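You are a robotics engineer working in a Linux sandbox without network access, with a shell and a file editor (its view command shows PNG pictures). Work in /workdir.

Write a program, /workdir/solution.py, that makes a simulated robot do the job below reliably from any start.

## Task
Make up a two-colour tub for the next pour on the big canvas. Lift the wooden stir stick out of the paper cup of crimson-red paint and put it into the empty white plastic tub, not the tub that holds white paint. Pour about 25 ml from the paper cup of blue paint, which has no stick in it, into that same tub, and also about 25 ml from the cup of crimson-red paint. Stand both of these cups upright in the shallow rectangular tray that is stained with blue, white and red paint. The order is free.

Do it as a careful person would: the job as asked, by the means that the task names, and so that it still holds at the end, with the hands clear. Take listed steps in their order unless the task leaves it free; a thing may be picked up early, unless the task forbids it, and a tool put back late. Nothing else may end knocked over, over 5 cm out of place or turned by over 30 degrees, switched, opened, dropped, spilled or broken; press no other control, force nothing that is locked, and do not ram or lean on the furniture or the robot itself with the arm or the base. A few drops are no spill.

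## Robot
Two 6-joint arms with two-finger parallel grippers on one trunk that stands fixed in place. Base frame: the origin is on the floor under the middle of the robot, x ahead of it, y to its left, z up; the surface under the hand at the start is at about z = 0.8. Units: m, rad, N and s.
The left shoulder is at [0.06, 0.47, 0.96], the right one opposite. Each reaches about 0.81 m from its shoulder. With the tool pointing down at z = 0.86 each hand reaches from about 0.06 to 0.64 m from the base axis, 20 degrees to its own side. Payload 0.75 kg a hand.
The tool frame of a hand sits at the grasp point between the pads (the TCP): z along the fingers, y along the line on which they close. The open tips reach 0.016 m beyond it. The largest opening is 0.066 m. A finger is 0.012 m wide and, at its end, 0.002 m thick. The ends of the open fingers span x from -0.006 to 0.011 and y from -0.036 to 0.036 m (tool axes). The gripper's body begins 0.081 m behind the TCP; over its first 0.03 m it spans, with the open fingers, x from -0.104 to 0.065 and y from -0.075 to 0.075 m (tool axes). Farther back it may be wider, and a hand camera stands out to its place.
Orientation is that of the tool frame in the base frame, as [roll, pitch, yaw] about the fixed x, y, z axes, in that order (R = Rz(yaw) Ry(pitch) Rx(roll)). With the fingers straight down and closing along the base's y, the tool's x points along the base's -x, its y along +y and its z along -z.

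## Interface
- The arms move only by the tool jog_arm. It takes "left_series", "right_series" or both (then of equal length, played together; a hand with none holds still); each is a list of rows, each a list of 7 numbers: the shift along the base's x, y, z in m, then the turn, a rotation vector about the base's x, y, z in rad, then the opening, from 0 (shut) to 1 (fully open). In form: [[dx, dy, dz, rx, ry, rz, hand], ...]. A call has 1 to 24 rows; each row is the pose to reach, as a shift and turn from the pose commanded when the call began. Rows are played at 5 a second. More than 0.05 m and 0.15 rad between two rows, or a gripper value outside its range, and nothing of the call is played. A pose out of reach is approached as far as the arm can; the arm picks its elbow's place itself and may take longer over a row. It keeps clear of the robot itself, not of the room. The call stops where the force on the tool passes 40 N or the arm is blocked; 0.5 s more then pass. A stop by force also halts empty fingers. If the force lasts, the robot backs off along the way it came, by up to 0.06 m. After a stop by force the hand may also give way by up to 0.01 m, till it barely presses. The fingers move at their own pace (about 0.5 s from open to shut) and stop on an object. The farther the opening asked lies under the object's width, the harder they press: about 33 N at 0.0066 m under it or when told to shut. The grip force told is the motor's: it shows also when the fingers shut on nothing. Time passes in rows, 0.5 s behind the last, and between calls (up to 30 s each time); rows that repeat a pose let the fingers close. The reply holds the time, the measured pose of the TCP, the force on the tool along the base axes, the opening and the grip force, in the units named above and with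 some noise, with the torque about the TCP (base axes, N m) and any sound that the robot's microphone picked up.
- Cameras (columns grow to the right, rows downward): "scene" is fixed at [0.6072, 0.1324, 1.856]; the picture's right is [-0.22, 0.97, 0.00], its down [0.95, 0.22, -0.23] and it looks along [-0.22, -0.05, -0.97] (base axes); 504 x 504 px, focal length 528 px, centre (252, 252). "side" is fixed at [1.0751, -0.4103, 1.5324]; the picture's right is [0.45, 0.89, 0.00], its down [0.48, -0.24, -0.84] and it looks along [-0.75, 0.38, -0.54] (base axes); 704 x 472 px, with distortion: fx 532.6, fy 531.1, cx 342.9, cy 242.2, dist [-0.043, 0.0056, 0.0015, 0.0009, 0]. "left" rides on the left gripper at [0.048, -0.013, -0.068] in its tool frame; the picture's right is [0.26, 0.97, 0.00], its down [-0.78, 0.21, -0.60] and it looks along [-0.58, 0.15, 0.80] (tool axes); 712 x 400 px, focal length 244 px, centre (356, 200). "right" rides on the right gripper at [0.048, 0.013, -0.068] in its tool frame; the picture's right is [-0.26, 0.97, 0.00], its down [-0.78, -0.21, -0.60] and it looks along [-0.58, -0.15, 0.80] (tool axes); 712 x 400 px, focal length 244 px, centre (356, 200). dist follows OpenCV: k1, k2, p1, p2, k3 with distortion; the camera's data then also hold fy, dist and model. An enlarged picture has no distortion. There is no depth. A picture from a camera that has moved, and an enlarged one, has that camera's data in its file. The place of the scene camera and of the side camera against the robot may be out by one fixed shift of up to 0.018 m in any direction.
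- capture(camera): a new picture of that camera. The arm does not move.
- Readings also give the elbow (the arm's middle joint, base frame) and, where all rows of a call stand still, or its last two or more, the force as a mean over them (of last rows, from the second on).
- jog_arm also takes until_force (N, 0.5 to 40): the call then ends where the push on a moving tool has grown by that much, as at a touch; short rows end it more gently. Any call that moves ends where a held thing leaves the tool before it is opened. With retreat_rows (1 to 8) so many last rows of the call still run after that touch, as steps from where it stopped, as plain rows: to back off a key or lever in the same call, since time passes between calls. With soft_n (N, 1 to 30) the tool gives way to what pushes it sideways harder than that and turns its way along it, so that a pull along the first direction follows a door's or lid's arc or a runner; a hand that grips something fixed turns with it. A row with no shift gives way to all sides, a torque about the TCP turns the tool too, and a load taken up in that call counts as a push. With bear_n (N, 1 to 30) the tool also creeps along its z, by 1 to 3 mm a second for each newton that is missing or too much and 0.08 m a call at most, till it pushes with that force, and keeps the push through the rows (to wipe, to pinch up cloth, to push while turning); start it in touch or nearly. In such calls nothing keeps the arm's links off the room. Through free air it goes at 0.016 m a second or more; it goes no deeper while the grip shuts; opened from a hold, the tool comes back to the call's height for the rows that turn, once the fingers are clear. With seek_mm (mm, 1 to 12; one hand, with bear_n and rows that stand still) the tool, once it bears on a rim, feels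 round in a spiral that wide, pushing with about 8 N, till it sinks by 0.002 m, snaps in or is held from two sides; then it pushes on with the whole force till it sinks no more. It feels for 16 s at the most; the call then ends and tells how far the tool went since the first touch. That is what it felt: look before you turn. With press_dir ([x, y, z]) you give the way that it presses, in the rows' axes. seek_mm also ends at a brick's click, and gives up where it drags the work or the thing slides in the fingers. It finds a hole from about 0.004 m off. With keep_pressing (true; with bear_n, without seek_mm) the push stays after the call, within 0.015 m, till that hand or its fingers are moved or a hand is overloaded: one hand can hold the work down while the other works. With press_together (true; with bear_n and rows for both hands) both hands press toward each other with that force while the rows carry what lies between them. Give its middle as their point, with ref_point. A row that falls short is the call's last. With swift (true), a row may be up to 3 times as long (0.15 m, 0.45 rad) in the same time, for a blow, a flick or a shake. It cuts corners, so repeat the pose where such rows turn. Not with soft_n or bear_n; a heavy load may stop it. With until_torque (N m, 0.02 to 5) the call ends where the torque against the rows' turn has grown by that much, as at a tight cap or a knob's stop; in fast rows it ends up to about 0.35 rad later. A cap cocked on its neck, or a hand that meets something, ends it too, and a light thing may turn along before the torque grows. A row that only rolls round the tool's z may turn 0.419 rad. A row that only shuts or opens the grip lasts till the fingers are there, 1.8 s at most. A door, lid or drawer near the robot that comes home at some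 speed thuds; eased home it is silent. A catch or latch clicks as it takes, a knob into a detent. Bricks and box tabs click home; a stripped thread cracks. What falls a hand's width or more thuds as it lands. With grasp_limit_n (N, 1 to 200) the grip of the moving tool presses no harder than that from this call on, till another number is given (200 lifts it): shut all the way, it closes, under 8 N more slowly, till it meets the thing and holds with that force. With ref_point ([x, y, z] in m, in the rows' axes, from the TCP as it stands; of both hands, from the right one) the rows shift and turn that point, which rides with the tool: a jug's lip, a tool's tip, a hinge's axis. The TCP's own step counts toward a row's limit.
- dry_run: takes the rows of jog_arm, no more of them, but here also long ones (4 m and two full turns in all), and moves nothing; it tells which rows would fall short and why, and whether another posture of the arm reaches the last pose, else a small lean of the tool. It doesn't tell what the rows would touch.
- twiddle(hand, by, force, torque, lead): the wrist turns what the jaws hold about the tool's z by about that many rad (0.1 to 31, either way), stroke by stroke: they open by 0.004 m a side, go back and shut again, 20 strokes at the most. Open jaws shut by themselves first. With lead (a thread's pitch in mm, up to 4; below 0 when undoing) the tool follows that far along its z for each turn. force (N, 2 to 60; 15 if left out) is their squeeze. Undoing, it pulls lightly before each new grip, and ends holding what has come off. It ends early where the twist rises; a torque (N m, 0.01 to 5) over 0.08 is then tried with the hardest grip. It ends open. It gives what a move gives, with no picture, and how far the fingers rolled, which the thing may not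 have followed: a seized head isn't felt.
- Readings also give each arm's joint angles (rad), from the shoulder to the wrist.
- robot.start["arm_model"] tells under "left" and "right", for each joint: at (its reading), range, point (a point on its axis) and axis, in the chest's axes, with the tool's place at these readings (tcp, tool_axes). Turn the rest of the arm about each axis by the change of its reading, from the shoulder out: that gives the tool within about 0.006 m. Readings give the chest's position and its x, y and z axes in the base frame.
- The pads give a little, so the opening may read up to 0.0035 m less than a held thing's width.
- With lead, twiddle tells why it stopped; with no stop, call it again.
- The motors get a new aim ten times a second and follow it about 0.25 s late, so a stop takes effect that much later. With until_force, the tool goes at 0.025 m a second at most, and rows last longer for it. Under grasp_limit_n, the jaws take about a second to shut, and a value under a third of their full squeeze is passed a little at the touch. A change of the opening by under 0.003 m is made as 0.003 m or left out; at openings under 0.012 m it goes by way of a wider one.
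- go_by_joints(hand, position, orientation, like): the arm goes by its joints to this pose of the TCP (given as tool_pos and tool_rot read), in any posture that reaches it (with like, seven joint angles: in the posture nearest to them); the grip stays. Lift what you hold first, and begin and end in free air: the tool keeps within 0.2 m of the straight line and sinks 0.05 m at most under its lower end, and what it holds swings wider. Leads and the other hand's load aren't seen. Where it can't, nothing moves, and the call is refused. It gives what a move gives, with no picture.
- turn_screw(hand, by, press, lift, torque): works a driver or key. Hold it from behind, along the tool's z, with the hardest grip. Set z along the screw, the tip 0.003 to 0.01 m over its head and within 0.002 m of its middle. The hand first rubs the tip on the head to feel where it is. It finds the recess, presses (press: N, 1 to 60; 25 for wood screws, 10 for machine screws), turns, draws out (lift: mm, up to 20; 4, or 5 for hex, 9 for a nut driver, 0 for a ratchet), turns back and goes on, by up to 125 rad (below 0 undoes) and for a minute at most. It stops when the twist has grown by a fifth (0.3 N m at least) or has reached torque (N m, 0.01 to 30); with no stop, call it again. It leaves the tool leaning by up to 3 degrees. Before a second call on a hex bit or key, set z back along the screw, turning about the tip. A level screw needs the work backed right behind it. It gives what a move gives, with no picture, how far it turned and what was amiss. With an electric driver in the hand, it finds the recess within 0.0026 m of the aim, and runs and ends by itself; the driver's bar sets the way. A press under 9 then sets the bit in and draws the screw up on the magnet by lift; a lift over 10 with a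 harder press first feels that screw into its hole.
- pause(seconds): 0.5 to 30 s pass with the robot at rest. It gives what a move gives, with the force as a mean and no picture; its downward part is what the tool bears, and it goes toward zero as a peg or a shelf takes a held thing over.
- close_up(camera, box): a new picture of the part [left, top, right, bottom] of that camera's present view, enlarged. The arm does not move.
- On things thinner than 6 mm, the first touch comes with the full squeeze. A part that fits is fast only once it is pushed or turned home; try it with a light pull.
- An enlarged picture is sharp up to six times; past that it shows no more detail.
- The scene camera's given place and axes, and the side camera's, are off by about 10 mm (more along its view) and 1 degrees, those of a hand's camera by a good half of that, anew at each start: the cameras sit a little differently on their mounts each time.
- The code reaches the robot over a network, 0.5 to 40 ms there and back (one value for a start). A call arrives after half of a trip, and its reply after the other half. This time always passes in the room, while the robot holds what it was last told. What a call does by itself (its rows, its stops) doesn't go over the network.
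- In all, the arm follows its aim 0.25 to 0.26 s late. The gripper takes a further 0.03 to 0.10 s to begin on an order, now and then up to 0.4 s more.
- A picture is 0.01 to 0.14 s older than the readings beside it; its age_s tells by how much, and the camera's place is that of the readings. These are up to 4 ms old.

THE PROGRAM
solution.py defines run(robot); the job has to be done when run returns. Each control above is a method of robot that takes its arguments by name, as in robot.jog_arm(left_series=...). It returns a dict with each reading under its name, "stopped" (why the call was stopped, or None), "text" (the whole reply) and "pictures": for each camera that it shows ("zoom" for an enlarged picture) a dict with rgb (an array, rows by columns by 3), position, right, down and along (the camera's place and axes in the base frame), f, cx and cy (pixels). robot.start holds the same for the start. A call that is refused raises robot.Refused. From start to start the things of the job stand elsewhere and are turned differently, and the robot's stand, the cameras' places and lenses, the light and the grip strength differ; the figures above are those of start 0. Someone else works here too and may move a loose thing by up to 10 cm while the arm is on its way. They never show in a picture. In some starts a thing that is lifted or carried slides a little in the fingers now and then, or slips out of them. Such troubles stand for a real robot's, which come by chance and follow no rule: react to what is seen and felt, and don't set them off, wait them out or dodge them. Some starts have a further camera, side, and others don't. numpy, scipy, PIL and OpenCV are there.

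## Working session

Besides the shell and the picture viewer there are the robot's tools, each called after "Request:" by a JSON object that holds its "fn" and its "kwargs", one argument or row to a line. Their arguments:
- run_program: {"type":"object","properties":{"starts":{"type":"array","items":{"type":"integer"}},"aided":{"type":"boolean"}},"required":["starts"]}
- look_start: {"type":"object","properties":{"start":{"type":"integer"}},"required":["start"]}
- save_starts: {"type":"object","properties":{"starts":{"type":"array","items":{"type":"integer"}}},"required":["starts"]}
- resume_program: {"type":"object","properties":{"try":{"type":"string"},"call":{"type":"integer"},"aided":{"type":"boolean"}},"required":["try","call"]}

Start 0 reads:
t: 0.0
left_tool_pos: [0.289, 0.2057, 1.1523]
left_tool_rot: [3.133, -0.003, 3.14]
left_contact_force: [0.0, -0.4, 0.2]
left_wrist_torque: [0.04, 0.02, -0.02]
left_gripper_width: 0.0661
left_finger_force: 0.1
left_joint angles: [0.859, 0.023, 0.0, 1.23, -0.003, 1.897, 0.855]
left_elbow: [0.103, 0.4199, 1.2591]
right_tool_pos: [0.3006, -0.47, 1.1586]
right_tool_rot: [3.141, -0.005, -3.138]
right_contact_force: [0.8, 0.2, -0.7]
right_wrist_torque: [0.0, 0.04, 0.03]
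right_gripper_width: 0.0661
right_finger_force: 0.0
right_joint angles: [0.0, -0.335, 0.0, 1.583, 0.0, 1.901, -0.003]
right_elbow: [0.017, -0.4701, 1.2632]
chest position: [-0.0001, 0.0, 0.96]
chest axes: [[1.0, 0.0, 0.0], [0.0, 1.0, 0.0], [0.0, 0.0, 1.0]]
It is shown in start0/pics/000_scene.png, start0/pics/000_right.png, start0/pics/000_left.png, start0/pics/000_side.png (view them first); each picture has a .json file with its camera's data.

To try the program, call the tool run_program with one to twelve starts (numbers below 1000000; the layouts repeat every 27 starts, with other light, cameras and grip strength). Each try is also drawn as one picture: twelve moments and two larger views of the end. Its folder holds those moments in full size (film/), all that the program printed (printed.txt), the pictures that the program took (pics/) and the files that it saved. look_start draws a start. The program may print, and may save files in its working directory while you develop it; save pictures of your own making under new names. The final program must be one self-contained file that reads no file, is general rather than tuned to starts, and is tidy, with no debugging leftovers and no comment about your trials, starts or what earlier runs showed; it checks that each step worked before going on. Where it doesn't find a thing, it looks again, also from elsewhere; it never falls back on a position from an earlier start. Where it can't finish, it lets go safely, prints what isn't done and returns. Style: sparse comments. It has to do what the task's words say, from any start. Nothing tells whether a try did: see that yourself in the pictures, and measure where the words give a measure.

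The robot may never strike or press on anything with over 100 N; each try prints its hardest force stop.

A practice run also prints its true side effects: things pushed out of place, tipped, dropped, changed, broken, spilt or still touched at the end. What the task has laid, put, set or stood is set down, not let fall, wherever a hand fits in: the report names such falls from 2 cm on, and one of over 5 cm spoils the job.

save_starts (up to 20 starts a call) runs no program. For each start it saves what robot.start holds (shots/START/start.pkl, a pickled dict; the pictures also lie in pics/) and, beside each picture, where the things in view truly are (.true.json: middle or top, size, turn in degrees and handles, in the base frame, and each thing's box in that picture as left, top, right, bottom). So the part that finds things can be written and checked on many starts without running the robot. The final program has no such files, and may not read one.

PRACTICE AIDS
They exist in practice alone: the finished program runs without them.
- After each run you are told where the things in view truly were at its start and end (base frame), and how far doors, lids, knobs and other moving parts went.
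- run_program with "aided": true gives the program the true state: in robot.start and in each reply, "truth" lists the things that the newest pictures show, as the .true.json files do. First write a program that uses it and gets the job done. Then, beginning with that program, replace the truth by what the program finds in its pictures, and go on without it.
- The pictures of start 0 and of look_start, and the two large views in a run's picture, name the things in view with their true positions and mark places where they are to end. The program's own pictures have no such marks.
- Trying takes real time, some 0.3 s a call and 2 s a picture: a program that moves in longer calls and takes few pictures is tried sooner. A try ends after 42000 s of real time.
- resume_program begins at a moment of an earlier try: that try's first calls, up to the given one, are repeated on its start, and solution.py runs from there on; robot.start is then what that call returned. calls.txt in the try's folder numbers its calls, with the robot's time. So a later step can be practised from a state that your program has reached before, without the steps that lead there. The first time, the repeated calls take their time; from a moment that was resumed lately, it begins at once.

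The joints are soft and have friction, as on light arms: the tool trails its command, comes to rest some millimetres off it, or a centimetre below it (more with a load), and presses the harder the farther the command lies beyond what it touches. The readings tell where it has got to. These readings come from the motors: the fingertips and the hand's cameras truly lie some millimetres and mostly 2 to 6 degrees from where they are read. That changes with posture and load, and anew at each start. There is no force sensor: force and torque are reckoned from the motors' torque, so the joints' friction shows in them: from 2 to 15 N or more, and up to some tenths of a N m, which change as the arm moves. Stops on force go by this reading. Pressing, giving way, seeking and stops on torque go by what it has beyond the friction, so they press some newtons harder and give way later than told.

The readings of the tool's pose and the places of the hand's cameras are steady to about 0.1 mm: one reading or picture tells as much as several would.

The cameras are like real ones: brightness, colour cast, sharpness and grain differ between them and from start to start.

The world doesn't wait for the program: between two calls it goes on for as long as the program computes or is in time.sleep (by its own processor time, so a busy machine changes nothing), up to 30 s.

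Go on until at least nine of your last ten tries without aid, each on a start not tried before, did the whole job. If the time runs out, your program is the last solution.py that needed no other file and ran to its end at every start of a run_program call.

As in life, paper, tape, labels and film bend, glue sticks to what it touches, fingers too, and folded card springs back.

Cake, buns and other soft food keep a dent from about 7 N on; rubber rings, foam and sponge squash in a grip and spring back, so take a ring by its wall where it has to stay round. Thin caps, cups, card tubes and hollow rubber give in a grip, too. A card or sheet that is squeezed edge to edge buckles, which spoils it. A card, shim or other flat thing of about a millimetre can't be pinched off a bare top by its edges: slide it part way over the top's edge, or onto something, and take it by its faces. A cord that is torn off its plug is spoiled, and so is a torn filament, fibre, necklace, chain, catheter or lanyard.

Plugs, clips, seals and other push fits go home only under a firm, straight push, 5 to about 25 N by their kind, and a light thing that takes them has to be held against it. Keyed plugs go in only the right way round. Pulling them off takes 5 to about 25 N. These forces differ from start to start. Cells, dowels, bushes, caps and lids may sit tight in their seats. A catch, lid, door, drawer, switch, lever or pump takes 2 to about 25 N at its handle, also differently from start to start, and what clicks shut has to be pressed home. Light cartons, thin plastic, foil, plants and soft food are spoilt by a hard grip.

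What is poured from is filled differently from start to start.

```bash
cd /workdir; ls -laR . | head -50; cat start0/pics/*.json; nproc; free -g; python3 -c "import cv2, scipy, numpy, sys; print(cv2.__version__, scipy.__version__, numpy.__version__, sys.version)"
```

```text
.:
total 16
drwxr-xr-x  4 agent agent 4096 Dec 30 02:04 .
drwxr-xr-x 22 root  root  4096 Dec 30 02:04 ..
drwxr-xr-x  2 agent agent 4096 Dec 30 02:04 pics
drwxr-xr-x  3 agent agent 4096 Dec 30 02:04 start0

./pics:
total 8
drwxr-xr-x 2 agent agent 4096 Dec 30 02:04 .
drwxr-xr-x 4 agent agent 4096 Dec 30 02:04 ..

./start0:
total 12
drwxr-xr-x 3 agent agent 4096 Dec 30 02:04 .
drwxr-xr-x 4 agent agent 4096 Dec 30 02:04 ..
drwxr-xr-x 2 agent agent 4096 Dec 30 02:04 pics

./start0/pics:
total 1696
drwxr-xr-x 2 agent agent   4096 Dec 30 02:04 .
drwxr-xr-x 3 agent agent   4096 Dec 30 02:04 ..
-rw-r--r-- 1 agent agent    196 Jan  1  1970 000_left.json
-rw-r--r-- 1 agent agent 383224 Jan  1  1970 000_left.png
-rw-r--r-- 1 agent agent    198 Jan  1  1970 000_right.json
-rw-r--r-- 1 agent agent 415778 Jan  1  1970 000_right.png
-rw-r--r-- 1 agent agent    196 Jan  1  1970 000_scene.json
-rw-r--r-- 1 agent agent 405184 Jan  1  1970 000_scene.png
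-rw-r--r-- 1 agent agent    274 Jan  1  1970 000_side.json
-rw-r--r-- 1 agent agent 500696 Jan  1  1970 000_side.png
{"position": [0.2408, 0.1934, 1.2206], "right": [-0.2547, 0.967, 0.0086], "down": [0.778, 0.1997, 0.5957], "along": [0.5743, 0.1584, -0.8032], "f": 243.5, "cx": 356.0, "cy": 200.0, "age_s": 0.035}{"position": [0.253, -0.4577, 1.2283], "right": [0.2534, 0.9673, -0.0018], "down": [0.7794, -0.203, 0.5927], "along": [0.573, -0.1516, -0.8054], "f": 243.5, "cx": 356.0, "cy": 200.0, "age_s": 0.042}{"position": [0.6072, 0.1324, 1.856], "right": [-0.2236, 0.9747, 0.0], "down": [0.9487, 0.2176, -0.2294], "along": [-0.2236, -0.0513, -0.9733], "f": 528.0, "cx": 252.0, "cy": 252.0, "age_s": 0.04}{"position": [1.0751, -0.4103, 1.5324], "right": [0.4501, 0.893, 0.0], "down": [0.4792, -0.2416, -0.8438], "along": [-0.7535, 0.3798, -0.5367], "f": 532.6, "cx": 342.9, "cy": 242.2, "fy": 531.1, "dist": [-0.043, 0.0056, 0.0015, 0.0009, 0], "model": "radial", "age_s": 0.047}2
               total        used        free      shared  buff/cache   available
Mem:               3           0           3           0           0           3
Swap:              0           0           0
4.12.0 1.16.1 2.3.5 3.13.15 (main, Aug  5 2026, 12:25:43) [GCC 15.3.0]
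```

View /workdir/start0/pics/000_scene.png

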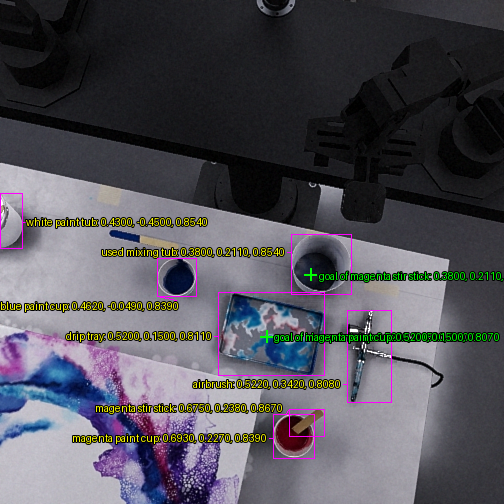

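View /workdir/start0/pics/000_side.png

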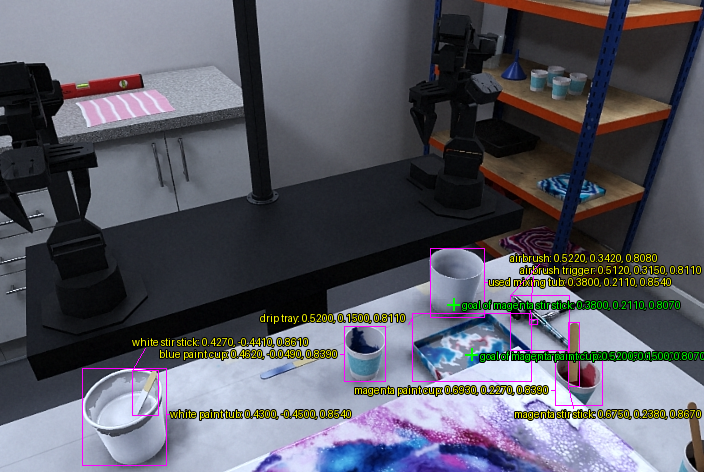

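View /workdir/start0/pics/000_left.png

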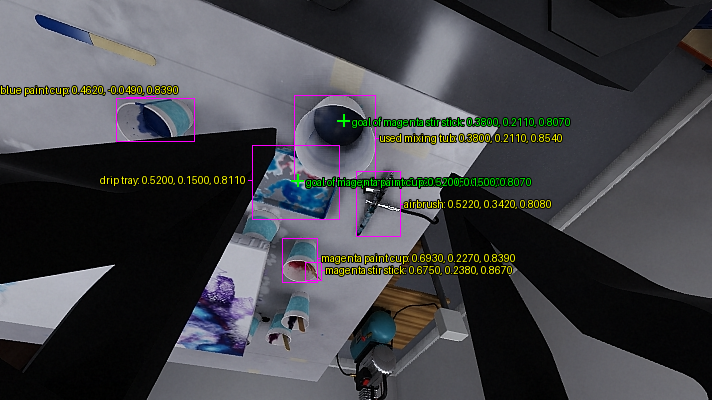

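View /workdir/start0/pics/000_right.png

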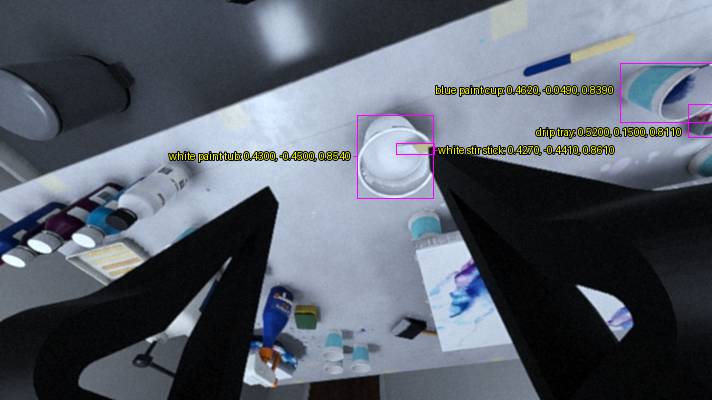

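Request:
{"fn": "save_starts", "kwargs": {
  "starts": [0,1,2,3,4,5,6,7,8,9,10,11,12,13,14,15,16,17,18,19]
}}

```text
shots/0: start.pkl, pics/000_scene.true.json, pics/000_right.true.json, pics/000_left.true.json, pics/000_side.true.json
shots/1: start.pkl, pics/000_scene.true.json, pics/000_right.true.json, pics/000_left.true.json, pics/000_side.true.json
shots/2: start.pkl, pics/000_scene.true.json, pics/000_right.true.json, pics/000_left.true.json, pics/000_side.true.json
shots/3: start.pkl, pics/000_scene.true.json, pics/000_right.true.json, pics/000_left.true.json, pics/000_side.true.json
shots/4: start.pkl, pics/000_scene.true.json, pics/000_right.true.json, pics/000_left.true.json, pics/000_side.true.json
shots/5: start.pkl, pics/000_scene.true.json, pics/000_right.true.json, pics/000_left.true.json, pics/000_side.true.json
shots/6: start.pkl, pics/000_scene.true.json, pics/000_right.true.json, pics/000_left.true.json, pics/000_side.true.json
shots/7: start.pkl, pics/000_scene.true.json, pics/000_right.true.json, pics/000_left.true.json, pics/000_side.true.json
shots/8: start.pkl, pics/000_scene.true.json, pics/000_right.true.json, pics/000_left.true.json, pics/000_side.true.json
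shots/9: start.pkl, pics/000_scene.true.json, pics/000_right.true.json, pics/000_left.true.json, pics/000_side.true.json
shots/10: start.pkl, pics/000_scene.true.json, pics/000_right.true.json, pics/000_left.true.json, pics/000_side.true.json
shots/11: start.pkl, pics/000_scene.true.json, pics/000_right.true.json, pics/000_left.true.json, pics/000_side.true.json
shots/12: start.pkl, pics/000_scene.true.json, pics/000_right.true.json, pics/000_left.true.json, pics/000_side.true.json
shots/13: start.pkl, pics/000_scene.true.json, pics/000_right.true.json, pics/000_left.true.json, pics/000_side.true.json
shots/14: start.pkl, pics/000_scene.true.json, pics/000_right.true.json, pics/000_left.true.json, pics/000_side.true.json
shots/15: start.pkl, pics/000_scene.true.json, pics/000_right.true.json, pics/000_left.true.json, pics/000_side.true.json
shots/16: start.pkl, pics/000_scene.true.json, pics/000_right.true.json, pics/000_left.true.json, pics/000_side.true.json
shots/17: start.pkl, pics/000_scene.true.json, pics/000_right.true.json, pics/000_left.true.json, pics/000_side.true.json
shots/18: start.pkl, pics/000_scene.true.json, pics/000_right.true.json, pics/000_left.true.json, pics/000_side.true.json
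shots/19: start.pkl, pics/000_scene.true.json, pics/000_right.true.json, pics/000_left.true.json, pics/000_side.true.json
```

Request:
{"fn": "save_starts", "kwargs": {
  "starts": [20,21,22,23,24,25,26,27,28,29,30,31,32,33,34,35,36,37,38,39]
}}

```text
shots/20: start.pkl, pics/000_scene.true.json, pics/000_right.true.json, pics/000_left.true.json, pics/000_side.true.json
shots/21: start.pkl, pics/000_scene.true.json, pics/000_right.true.json, pics/000_left.true.json, pics/000_side.true.json
shots/22: start.pkl, pics/000_scene.true.json, pics/000_right.true.json, pics/000_left.true.json, pics/000_side.true.json
shots/23: start.pkl, pics/000_scene.true.json, pics/000_right.true.json, pics/000_left.true.json, pics/000_side.true.json
shots/24: start.pkl, pics/000_scene.true.json, pics/000_right.true.json, pics/000_left.true.json, pics/000_side.true.json
shots/25: start.pkl, pics/000_scene.true.json, pics/000_right.true.json, pics/000_left.true.json, pics/000_side.true.json
shots/26: start.pkl, pics/000_scene.true.json, pics/000_right.true.json, pics/000_left.true.json, pics/000_side.true.json
shots/27: start.pkl, pics/000_scene.true.json, pics/000_right.true.json, pics/000_left.true.json, pics/000_side.true.json
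shots/28: start.pkl, pics/000_scene.true.json, pics/000_right.true.json, pics/000_left.true.json, pics/000_side.true.json
shots/29: start.pkl, pics/000_scene.true.json, pics/000_right.true.json, pics/000_left.true.json, pics/000_side.true.json
shots/30: start.pkl, pics/000_scene.true.json, pics/000_right.true.json, pics/000_left.true.json, pics/000_side.true.json
shots/31: start.pkl, pics/000_scene.true.json, pics/000_right.true.json, pics/000_left.true.json, pics/000_side.true.json
shots/32: start.pkl, pics/000_scene.true.json, pics/000_right.true.json, pics/000_left.true.json, pics/000_side.true.json
shots/33: start.pkl, pics/000_scene.true.json, pics/000_right.true.json, pics/000_left.true.json, pics/000_side.true.json
shots/34: start.pkl, pics/000_scene.true.json, pics/000_right.true.json, pics/000_left.true.json, pics/000_side.true.json
shots/35: start.pkl, pics/000_scene.true.json, pics/000_right.true.json, pics/000_left.true.json, pics/000_side.true.json
shots/36: start.pkl, pics/000_scene.true.json, pics/000_right.true.json, pics/000_left.true.json, pics/000_side.true.json
shots/37: start.pkl, pics/000_scene.true.json, pics/000_right.true.json, pics/000_left.true.json, pics/000_side.true.json
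shots/38: start.pkl, pics/000_scene.true.json, pics/000_right.true.json, pics/000_left.true.json, pics/000_side.true.json
shots/39: start.pkl, pics/000_scene.true.json, pics/000_right.true.json, pics/000_left.true.json, pics/000_side.true.json
```

```bash
cd /workdir; cat shots/0/pics/000_scene.true.json; echo; python3 -c "
import pickle, numpy as np
s=pickle.load(open('shots/0/start.pkl','rb'))
for k,v in s.items():
    if k=='pictures':
        for c,p in v.items(): print(c,{a:(b.shape if a=='rgb' else b) for a,b in p.items()})
    else: print(k,repr(v))
"
```

```text
{"time_s": 0.0, "things": [{"name": "magenta stir stick", "centre": [0.675, 0.238, 0.867], "size": [0.15, 0.015, 0.002], "yaw": 148.0, "tilt": 55, "foot_top_z": [0.805, 0.928], "box": [289, 409, 324, 436]}, {"name": "used mixing tub", "centre": [0.38, 0.211, 0.854], "size": [0.11, 0.107, 0.108], "yaw": -11.0, "tilt": 0, "foot_top_z": [0.8, 0.908], "box": [291, 234, 351, 294]}, {"name": "blue paint cup", "centre": [0.462, -0.049, 0.839], "size": [0.07, 0.069, 0.078], "yaw": -48.0, "tilt": 0, "foot_top_z": [0.8, 0.878], "box": [157, 258, 196, 296]}, {"name": "drip tray", "centre": [0.52, 0.15, 0.811], "size": [0.19, 0.125, 0.022], "yaw": 90.0, "tilt": 0, "foot_top_z": [0.8, 0.822], "box": [218, 292, 324, 375]}, {"name": "magenta paint cup", "centre": [0.693, 0.227, 0.839], "size": [0.07, 0.069, 0.078], "yaw": 90.0, "tilt": 0, "foot_top_z": [0.8, 0.878], "box": [273, 414, 314, 458]}, {"name": "white stir stick", "centre": [0.427, -0.441, 0.861], "size": [0.15, 0.015, 0.002], "yaw": 109.0, "tilt": 49, "foot_top_z": [0.804, 0.919]}, {"name": "white paint tub", "centre": [0.43, -0.45, 0.854], "size": [0.11, 0.107, 0.108], "yaw": 90.0, "tilt": 0, "foot_top_z": [0.8, 0.908], "box": [0, 193, 22, 248]}, {"name":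 "airbrush trigger", "centre": [0.512, 0.315, 0.811], "handles": [[0.512, 0.311, 0.811]], "moves": "slides", "axis": [0.01, 1.0, -0.08], "now": -0.0, "shut_open": [0.0, 0.003]}, {"name": "airbrush", "centre": [0.522, 0.342, 0.808], "size": [0.182, 0.093, 0.028], "yaw": 179.0, "tilt": 5, "foot_top_z": [0.787, 0.83], "box": [347, 310, 391, 402]}]}
stopped None
text 't: 0.0\nleft_tool_pos: [0.289, 0.2057, 1.1523]\nleft_tool_rot: [3.133, -0.003, 3.14]\nleft_contact_force: [0.0, -0.4, 0.2]\nleft_wrist_torque: [0.04, 0.02, -0.02]\nleft_gripper_width: 0.0661\nleft_finger_force: 0.1\nleft_joint angles: [0.859, 0.023, 0.0, 1.23, -0.003, 1.897, 0.855]\nleft_elbow: [0.103, 0.4199, 1.2591]\nright_tool_pos: [0.3006, -0.47, 1.1586]\nright_tool_rot: [3.141, -0.005, -3.138]\nright_contact_force: [0.8, 0.2, -0.7]\nright_wrist_torque: [0.0, 0.04, 0.03]\nright_gripper_width: 0.0661\nright_finger_force: 0.0\nright_joint angles: [0.0, -0.335, 0.0, 1.583, 0.0, 1.901, -0.003]\nright_elbow: [0.017, -0.4701, 1.2632]\nchest position: [-0.0001, 0.0, 0.96]\nchest axes: [[1.0, 0.0, 0.0], [0.0, 1.0, 0.0], [0.0, 0.0, 1.0]]'
t 0.0
left_tool_pos [0.289, 0.2057, 1.1523]
left_tool_rot [3.133, -0.003, 3.14]
left_contact_force [0.0, -0.4, 0.2]
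left_wrist_torque [0.04, 0.02, -0.02]
left_gripper_width 0.0661
left_finger_force 0.1
left_joint angles [0.859, 0.023, 0.0, 1.23, -0.003, 1.897, 0.855]
left_elbow [0.103, 0.4199, 1.2591]
right_tool_pos [0.3006, -0.47, 1.1586]
right_tool_rot [3.141, -0.005, -3.138]
right_contact_force [0.8, 0.2, -0.7]
right_wrist_torque [0.0, 0.04, 0.03]
right_gripper_width 0.0661
right_finger_force 0.0
right_joint angles [0.0, -0.335, 0.0, 1.583, 0.0, 1.901, -0.003]
right_elbow [0.017, -0.4701, 1.2632]
chest position [-0.0001, 0.0, 0.96]
chest axes [[1.0, 0.0, 0.0], [0.0, 1.0, 0.0], [0.0, 0.0, 1.0]]
scene {'position': array([0.6072, 0.1324, 1.856 ]), 'right': array([-0.2236,  0.9747,  0.    ]), 'down': array([ 0.9487,  0.2176, -0.2294]), 'along': array([-0.2236, -0.0513, -0.9733]), 'f': 528.0, 'cx': 252.0, 'cy': 252.0, 'age_s': 0.04, 'rgb': (504, 504, 3)}
right {'position': array([ 0.253 , -0.4577,  1.2283]), 'right': array([ 0.2534,  0.9673, -0.0018]), 'down': array([ 0.7794, -0.203 ,  0.5927]), 'along': array([ 0.573 , -0.1516, -0.8054]), 'f': 243.5, 'cx': 356.0, 'cy': 200.0, 'age_s': 0.042, 'rgb': (400, 712, 3)}
left {'position': array([0.2408, 0.1934, 1.2206]), 'right': array([-0.2547,  0.967 ,  0.0086]), 'down': array([0.778 , 0.1997, 0.5957]), 'along': array([ 0.5743,  0.1584, -0.8032]), 'f': 243.5, 'cx': 356.0, 'cy': 200.0, 'age_s': 0.035, 'rgb': (400, 712, 3)}
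side {'position': array([ 1.0751, -0.4103,  1.5324]), 'right': array([0.4501, 0.893 , 0.    ]), 'down': array([ 0.4792, -0.2416, -0.8438]), 'along': array([-0.7535,  0.3798, -0.5367]), 'f': 532.6, 'cx': 342.9, 'cy': 242.2, 'fy': 531.1, 'dist': array([-0.043 ,  0.0056,  0.0015,  0.0009,  0.    ]), 'model': 'radial', 'age_s': 0.047, 'rgb': (472, 704, 3)}
arm_model {'left': {'at': [0.85835, 0.02321, 0.0, 1.23046, -0.00262, 1.897, 0.85539], 'range': [[-3.05433, 3.05433], [-1.81514, 1.22173], [0.0, 0.0], [0.03491, 3.10669], [-3.05433, 3.05433], [-1.8326, 2.19911], [-3.05433, 3.05433]], 'point': [[0.06, 0.47, -0.048], [0.06, 0.47, 0.0], [0.06, 0.47, 0.0], [0.1035, 0.4197, 0.2985], [0.2277, 0.2759, 0.3609], [0.2898, 0.204, 0.3921], [0.2894, 0.2049, 0.2874]], 'axis': [[0.0, 0.0, -1.0], [0.7567, 0.6537, 0.0], [0.0, 0.0, 0.0], [0.7567, 0.6537, 0.0], [-0.6211, 0.719, -0.3119], [0.7562, 0.6544, 0.0025], [0.004, -0.0085, 1.0]], 'slides': [False, False, False, False, False, False, False], 'tcp': [0.2891, 0.2057, 0.1924], 'tool_axes': [[-1.0, 0.0013, 0.0032], [0.0013, 1.0, 0.0085], [-0.0032, 0.0085, -1.0]]}, 'right': {'at': [-0.00052, -0.3358, 0.0, 1.58284, 0.00017, 1.90049, -0.00419], 'range': [[-3.05433, 3.05433], [-1.81514, 1.22173], [0.0, 0.0], [0.03491, 3.10669], [-3.05433, 3.05433], [-1.8326, 2.19911], [-3.05433, 3.05433]], 'point': [[0.06, -0.47, -0.0481], [0.06, -0.47, 0.0], [0.06, -0.47, 0.0], [0.0173, -0.47, 0.3029], [0.207, -0.4701, 0.3665], [0.3018, -0.4701, 0.3983], [0.3011, -0.4701, 0.2936]], 'axis': [[0.0, 0.0, 1.0], [0.0006, 1.0, 0.0], [0.0, 0.0, 0.0], [0.0006, 1.0, 0.0], [0.948, -0.0005, 0.3181], [0.0005, 1.0, 0.0001], [-0.006, 0.0001, -1.0]], 'slides': [False, False, False, False, False, False, False], 'tcp': [0.3006, -0.4701, 0.1986], 'tool_axes': [[-1.0, -0.0029, 0.0052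], [-0.0029, 1.0, 0.0001], [-0.0052, 0.0001, -1.0]]}}
```

```bash
cd /workdir; cat > lay.py <<'E'
import json,glob,pickle
for s in range(40):
    T={}
    for f in glob.glob(f'shots/{s}/pics/*.true.json'):
        d=json.load(open(f))
        print(type(d)) if s==0 else None
        L=d if isinstance(d,list) else d.get('things',d)
        for t in L: T[t['name']]=t
    st=pickle.load(open(f'shots/{s}/start.pkl','rb'))
    print(s, list(st['pictures']), list(T))
E
python3 lay.py | head -20
```

```text
<class 'dict'>
<class 'dict'>
<class 'dict'>
<class 'dict'>
0 ['scene', 'right', 'left', 'side'] ['magenta stir stick', 'used mixing tub', 'blue paint cup', 'drip tray', 'magenta paint cup', 'white stir stick', 'white paint tub', 'airbrush trigger', 'airbrush']
1 ['scene', 'right', 'left', 'side'] ['magenta stir stick', 'used mixing tub', 'blue paint cup', 'drip tray', 'magenta paint cup', 'blue stir stick', 'airbrush trigger', 'airbrush']
2 ['scene', 'right', 'left', 'side'] ['magenta stir stick', 'used mixing tub', 'blue paint cup', 'drip tray', 'magenta paint cup', 'white stir stick', 'white paint tub']
3 ['scene', 'right', 'left', 'side'] ['magenta stir stick', 'used mixing tub', 'blue paint cup', 'drip tray', 'magenta paint cup', 'blue stir stick', 'airbrush trigger', 'airbrush', 'upturned paper cup']
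4 ['scene', 'right', 'left', 'side'] ['magenta stir stick', 'used mixing tub', 'blue paint cup', 'drip tray', 'magenta paint cup', 'blue stir stick', 'airbrush trigger', 'airbrush', 'upturned paper cup']
5 ['scene', 'right', 'left', 'side'] ['magenta stir stick', 'used mixing tub', 'blue paint cup', 'drip tray', 'magenta paint cup', 'blue stir stick', 'airbrush trigger', 'airbrush']
6 ['scene', 'right', 'left', 'side'] ['magenta stir stick', 'used mixing tub', 'blue paint cup', 'drip tray', 'magenta paint cup', 'blue stir stick']
7 ['scene', 'right', 'left', 'side'] ['magenta stir stick', 'used mixing tub', 'blue paint cup', 'drip tray', 'magenta paint cup', 'white stir stick', 'white paint tub', 'airbrush trigger', 'airbrush', 'upturned paper cup']
8 ['scene', 'right', 'left', 'side'] ['magenta stir stick', 'used mixing tub', 'blue paint cup', 'drip tray', 'magenta paint cup', 'white stir stick', 'white paint tub', 'airbrush trigger', 'airbrush', 'upturned paper cup']
9 ['scene', 'right', 'left', 'side'] ['magenta stir stick', 'used mixing tub', 'blue paint cup', 'drip tray', 'magenta paint cup', 'white stir stick', 'white paint tub', 'airbrush trigger', 'airbrush', 'upturned paper cup']
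10 ['scene', 'right', 'left', 'side'] ['magenta stir stick', 'used mixing tub', 'blue paint cup', 'drip tray', 'magenta paint cup', 'white stir stick', 'white paint tub', 'airbrush trigger', 'airbrush']
11 ['scene', 'right', 'left', 'side'] ['magenta stir stick', 'used mixing tub', 'blue paint cup', 'drip tray', 'magenta paint cup', 'white stir stick', 'white paint tub', 'white paint bottle cap', 'airbrush']
12 ['scene', 'right', 'left', 'side'] ['magenta stir stick', 'used mixing tub', 'blue paint cup', 'drip tray', 'magenta paint cup', 'white stir stick', 'white paint tub', 'airbrush']
13 ['scene', 'right', 'left', 'side'] ['magenta stir stick', 'used mixing tub', 'blue paint cup', 'drip tray', 'magenta paint cup', 'white stir stick', 'white paint tub', 'airbrush trigger', 'airbrush']
14 ['scene', 'right', 'left', 'side'] ['magenta stir stick', 'used mixing tub', 'blue paint cup', 'drip tray', 'magenta paint cup', 'white stir stick', 'white paint tub', 'airbrush', 'white paint bottle cap']
15 ['scene', 'right', 'left', 'side'] ['magenta stir stick', 'used mixing tub', 'blue paint cup', 'drip tray', 'magenta paint cup', 'white stir stick', 'white paint tub', 'airbrush trigger', 'airbrush']
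```

```bash
cd /workdir; cat > lay.py <<'E'
import json,glob,pickle
def truth(s):
    T={}
    for f in glob.glob(f'shots/{s}/pics/*.true.json'):
        for t in json.load(open(f))['things']: T[t['name']]=t
    return T
if __name__=='__main__':
  for s in range(40):
    T=truth(s)
    st=pickle.load(open(f'shots/{s}/start.pkl','rb'))
    f=lambda n:'%.3f %.3f'%tuple(T[n]['centre'][:2]) if n in T else '-'
    k=T['magenta stir stick']
    print(s, 'S' if 'side' in st['pictures'] else '-', 'tub',f('used mixing tub'),'blue',f('blue paint cup'),'red',f('magenta paint cup'),'tray',f('drip tray'),T['drip tray']['yaw'],'stk',k['yaw'],k['tilt'],k['foot_top_z'],'wh',f('white paint tub'),'ab',f('airbrush'),'up',f('upturned paper cup'), T['used mixing tub']['foot_top_z'], st['left_tool_pos'][:2], st['right_tool_pos'][:2])
E
python3 lay.py; cat > mont.py <<'E'
import sys,cv2,numpy as np
def mont(files,out,cols,scale=1.0,labels=None):
    ims=[cv2.imread(f) if isinstance(f,str) else f for f in files]
    ims=[cv2.resize(i,None,fx=scale,fy=scale,interpolation=cv2.INTER_AREA if scale<1 else cv2.INTER_CUBIC) for i in ims]
    h=max(i.shape[0] for i in ims);w=max(i.shape[1] for i in ims)
    rows=(len(ims)+cols-1)//cols
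    M=np.zeros((rows*h,cols*w,3),np.uint8)
    for k,i in enumerate(ims):
        i=i.copy()
        if labels: cv2.putText(i,str(labels[k]),(4,16),0,0.55,(0,255,255),1,cv2.LINE_AA)
        M[(k//cols)*h:(k//cols)*h+i.shape[0],(k%cols)*w:(k%cols)*w+i.shape[1]]=i
    cv2.imwrite(out,M)
E
python3 -c "
from mont import *
mont([f'shots/{s}/pics/000_scene.png' for s in range(12)],'m1.png',4,1,list(range(12)))
mont([f'shots/{s}/pics/000_scene.png' for s in range(12,27)],'m2.png',5,0.8,list(range(12,27)))
"
```

```text
0 S tub 0.380 0.211 blue 0.462 -0.049 red 0.693 0.227 tray 0.520 0.150 90.0 stk 148.0 55 [0.805, 0.928] wh 0.430 -0.450 ab 0.522 0.342 up - [0.8, 0.908] [0.289, 0.2057] [0.3006, -0.47]
1 S tub 0.363 0.124 blue 0.397 -0.014 red 0.693 0.227 tray 0.520 0.150 90.0 stk 148.0 55 [0.805, 0.928] wh - ab 0.522 0.342 up - [0.8, 0.908] [0.3123, 0.2794] [0.2858, -0.0499]
2 S tub 0.377 0.092 blue 0.484 -0.109 red 0.693 0.227 tray 0.520 0.150 90.0 stk 148.0 55 [0.805, 0.928] wh 0.430 -0.450 ab - up - [0.8, 0.908] [0.2688, 0.7708] [0.3009, -0.47]
3 S tub 0.341 0.050 blue 0.516 -0.021 red 0.693 0.227 tray 0.520 0.150 90.0 stk 148.0 55 [0.805, 0.928] wh - ab 0.522 0.342 up 0.654 0.122 [0.8, 0.908] [0.3325, 0.2544] [0.2808, -0.0735]
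4 S tub 0.357 0.206 blue 0.516 -0.118 red 0.693 0.227 tray 0.520 0.150 90.0 stk 148.0 55 [0.805, 0.928] wh - ab 0.522 0.342 up 0.654 0.122 [0.8, 0.908] [0.3352, 0.2504] [0.2866, -0.0477]
5 S tub 0.349 0.062 blue 0.536 -0.097 red 0.693 0.177 tray 0.520 0.100 90.0 stk 148.0 55 [0.805, 0.928] wh - ab 0.522 0.292 up - [0.8, 0.908] [0.3359, 0.2506] [0.2738, -0.0954]
6 S tub 0.345 0.098 blue 0.547 -0.147 red 0.693 0.227 tray 0.520 0.150 90.0 stk 148.0 55 [0.805, 0.928] wh - ab - up - [0.8, 0.908] [0.2705, 0.7684] [0.2875, -0.0386]
7 S tub 0.341 0.171 blue 0.377 -0.016 red 0.693 0.227 tray 0.520 0.150 90.0 stk 148.0 55 [0.805, 0.928] wh 0.430 -0.450 ab 0.522 0.342 up 0.654 0.122 [0.8, 0.908] [0.3291, 0.2592] [0.3006, -0.47]
8 S tub 0.349 0.147 blue 0.454 -0.044 red 0.693 0.227 tray 0.520 0.150 90.0 stk 148.0 55 [0.805, 0.928] wh 0.430 -0.450 ab 0.522 0.342 up 0.654 0.122 [0.8, 0.908] [0.3283, 0.2598] [0.3003, -0.4699]
9 S tub 0.364 0.182 blue 0.476 -0.048 red 0.693 0.227 tray 0.524 0.119 87.0 stk 148.0 55 [0.805, 0.928] wh 0.430 -0.450 ab 0.522 0.342 up 0.654 0.122 [0.8, 0.908] [0.332, 0.2554] [0.3009, -0.4704]
10 S tub 0.344 0.172 blue 0.425 -0.004 red 0.693 0.227 tray 0.506 0.154 93.0 stk 148.0 55 [0.805, 0.928] wh 0.430 -0.450 ab 0.522 0.342 up - [0.8, 0.908] [0.3122, 0.2786] [0.3005, -0.4704]
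11 S tub 0.347 0.260 blue 0.452 -0.037 red 0.693 0.277 tray 0.516 0.183 83.0 stk 148.0 55 [0.805, 0.928] wh 0.430 -0.400 ab 0.522 0.392 up - [0.8, 0.908] [0.2919, 0.3441] [0.3008, -0.4697]
12 S tub 0.344 0.210 blue 0.380 0.034 red 0.693 0.227 tray 0.520 0.150 90.0 stk 148.0 55 [0.805, 0.928] wh 0.430 -0.450 ab 0.522 0.342 up - [0.8, 0.908] [0.2869, 0.3053] [0.3003, -0.4704]
13 S tub 0.357 0.134 blue 0.522 -0.017 red 0.693 0.227 tray 0.520 0.150 90.0 stk 148.0 55 [0.805, 0.928] wh 0.430 -0.450 ab 0.522 0.342 up - [0.8, 0.908] [0.2691, 0.2309] [0.3002, -0.4703]
14 S tub 0.339 0.324 blue 0.492 -0.034 red 0.693 0.277 tray 0.472 0.146 -179.0 stk 148.0 55 [0.805, 0.928] wh 0.430 -0.400 ab 0.522 0.392 up - [0.8, 0.908] [0.3061, 0.3503] [0.3006, -0.4704]
15 S tub 0.358 0.173 blue 0.426 -0.002 red 0.693 0.227 tray 0.520 0.150 90.0 stk 148.0 55 [0.805, 0.928] wh 0.430 -0.450 ab 0.522 0.342 up - [0.8, 0.908] [0.312, 0.2798] [0.3006, -0.4701]
16 S tub 0.375 0.256 blue 0.498 0.052 red 0.693 0.277 tray 0.520 0.200 90.0 stk 148.0 55 [0.805, 0.928] wh 0.430 -0.400 ab 0.522 0.392 up - [0.8, 0.908] [0.3498, 0.4365] [0.3005, -0.4705]
17 S tub 0.337 0.086 blue 0.463 -0.092 red 0.693 0.227 tray 0.520 0.150 90.0 stk 148.0 55 [0.805, 0.928] wh - ab 0.522 0.342 up 0.654 0.122 [0.8, 0.908] [0.3573, 0.3097] [0.286, -0.0498]
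18 S tub 0.337 0.147 blue 0.514 -0.099 red 0.693 0.227 tray 0.520 0.150 90.0 stk 148.0 55 [0.805, 0.928] wh - ab 0.522 0.342 up 0.654 0.122 [0.8, 0.908] [0.322, 0.2679] [0.2865, -0.0498]
19 S tub 0.361 0.096 blue 0.527 -0.111 red 0.693 0.227 tray 0.520 0.150 90.0 stk 148.0 55 [0.805, 0.928] wh - ab - up - [0.8, 0.908] [0.2128, 0.6915] [0.2792, -0.0789]
20 S tub 0.341 0.320 blue 0.548 -0.039 red 0.693 0.277 tray 0.504 0.185 -98.0 stk 148.0 55 [0.805, 0.928] wh 0.430 -0.400 ab 0.522 0.392 up - [0.8, 0.908] [0.2921, 0.3382] [0.3007, -0.4706]
21 S tub 0.358 0.125 blue 0.458 -0.088 red 0.693 0.227 tray 0.520 0.150 90.0 stk 148.0 55 [0.805, 0.928] wh - ab 0.522 0.342 up 0.654 0.122 [0.8, 0.908] [0.332, 0.2554] [0.2827, -0.0654]
22 S tub 0.346 0.106 blue 0.540 0.042 red 0.693 0.277 tray 0.520 0.200 90.0 stk 148.0 55 [0.805, 0.928] wh 0.430 -0.400 ab 0.522 0.392 up 0.654 0.172 [0.8, 0.908] [0.374, 0.3307] [0.3007, -0.4703]
23 S tub 0.337 0.137 blue 0.477 -0.112 red 0.693 0.227 tray 0.511 0.174 -94.0 stk 148.0 55 [0.805, 0.928] wh - ab 0.522 0.342 up - [0.8, 0.908] [0.3199, 0.2705] [0.287, -0.0448]
24 S tub 0.371 0.069 blue 0.503 -0.052 red 0.693 0.177 tray 0.521 0.111 93.0 stk 148.0 55 [0.805, 0.928] wh - ab 0.522 0.292 up - [0.8, 0.908] [0.2969, 0.1941] [0.2851, -0.0536]
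25 S tub 0.369 0.076 blue 0.465 -0.067 red 0.693 0.227 tray 0.520 0.150 90.0 stk 148.0 55 [0.805, 0.928] wh 0.430 -0.450 ab - up - [0.8, 0.908] [0.2665, 0.7712] [0.3006, -0.4703]
26 S tub 0.357 0.042 blue 0.539 -0.113 red 0.693 0.227 tray 0.516 0.109 82.0 stk 148.0 55 [0.805, 0.928] wh - ab - up - [0.8, 0.908] [0.2812, 0.7611] [0.286, -0.0486]
27 S tub 0.380 0.211 blue 0.462 -0.049 red 0.693 0.227 tray 0.520 0.150 90.0 stk 148.0 55 [0.805, 0.928] wh 0.430 -0.450 ab 0.522 0.342 up - [0.8, 0.908] [0.2871, 0.2089] [0.3005, -0.4702]
28 S tub 0.363 0.124 blue 0.397 -0.014 red 0.693 0.227 tray 0.520 0.150 90.0 stk 148.0 55 [0.805, 0.928] wh 0.430 -0.450 ab 0.522 0.342 up - [0.8, 0.908] [0.3579, 0.294] [0.3004, -0.4704]
29 S tub 0.377 0.092 blue 0.484 -0.109 red 0.693 0.227 tray 0.520 0.150 90.0 stk 148.0 55 [0.805, 0.928] wh 0.430 -0.450 ab 0.522 0.342 up - [0.8, 0.908] [0.2866, 0.2079] [0.3007, -0.47]
30 S tub 0.341 0.050 blue 0.516 -0.021 red 0.693 0.227 tray 0.520 0.150 90.0 stk 148.0 55 [0.805, 0.928] wh 0.430 -0.450 ab 0.522 0.342 up - [0.8, 0.908] [0.3241, 0.2654] [0.3007, -0.4701]
31 S tub 0.357 0.206 blue 0.516 -0.118 red 0.693 0.227 tray 0.520 0.150 90.0 stk 148.0 55 [0.805, 0.928] wh 0.430 -0.450 ab 0.522 0.342 up 0.654 0.122 [0.8, 0.908] [0.3326, 0.2539] [0.3003, -0.4706]
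32 S tub 0.349 0.062 blue 0.536 -0.097 red 0.693 0.177 tray 0.520 0.100 90.0 stk 148.0 55 [0.805, 0.928] wh - ab 0.522 0.292 up - [0.8, 0.908] [0.3011, 0.1882] [0.2819, -0.0689]
33 S tub 0.345 0.098 blue 0.547 -0.147 red 0.693 0.227 tray 0.520 0.150 90.0 stk 148.0 55 [0.805, 0.928] wh - ab 0.522 0.342 up 0.654 0.122 [0.8, 0.908] [0.345, 0.2873] [0.285, -0.0553]
34 S tub 0.341 0.171 blue 0.377 -0.016 red 0.693 0.227 tray 0.520 0.150 90.0 stk 148.0 55 [0.805, 0.928] wh 0.430 -0.450 ab 0.522 0.342 up - [0.8, 0.908] [0.4075, 0.4158] [0.3007, -0.4702]
35 S tub 0.349 0.147 blue 0.454 -0.044 red 0.693 0.227 tray 0.520 0.150 90.0 stk 148.0 55 [0.805, 0.928] wh 0.430 -0.450 ab 0.522 0.342 up - [0.8, 0.908] [0.3315, 0.3263] [0.3003, -0.4697]
36 S tub 0.364 0.182 blue 0.476 -0.048 red 0.693 0.227 tray 0.524 0.119 87.0 stk 148.0 55 [0.805, 0.928] wh - ab - up - [0.8, 0.908] [0.2454, 0.7793] [0.2852, -0.0547]
37 S tub 0.344 0.172 blue 0.425 -0.004 red 0.693 0.227 tray 0.506 0.154 93.0 stk 148.0 55 [0.805, 0.928] wh 0.430 -0.450 ab 0.522 0.342 up - [0.8, 0.908] [0.3337, 0.3247] [0.3004, -0.4706]
38 S tub 0.347 0.260 blue 0.452 -0.037 red 0.693 0.277 tray 0.516 0.183 83.0 stk 148.0 55 [0.805, 0.928] wh 0.430 -0.400 ab 0.522 0.392 up - [0.8, 0.908] [0.2856, 0.3062] [0.3004, -0.4697]
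39 S tub 0.344 0.210 blue 0.380 0.034 red 0.693 0.227 tray 0.520 0.150 90.0 stk 148.0 55 [0.805, 0.928] wh 0.430 -0.450 ab 0.522 0.342 up - [0.8, 0.908] [0.2962, 0.2962] [0.3004, -0.4703]
```

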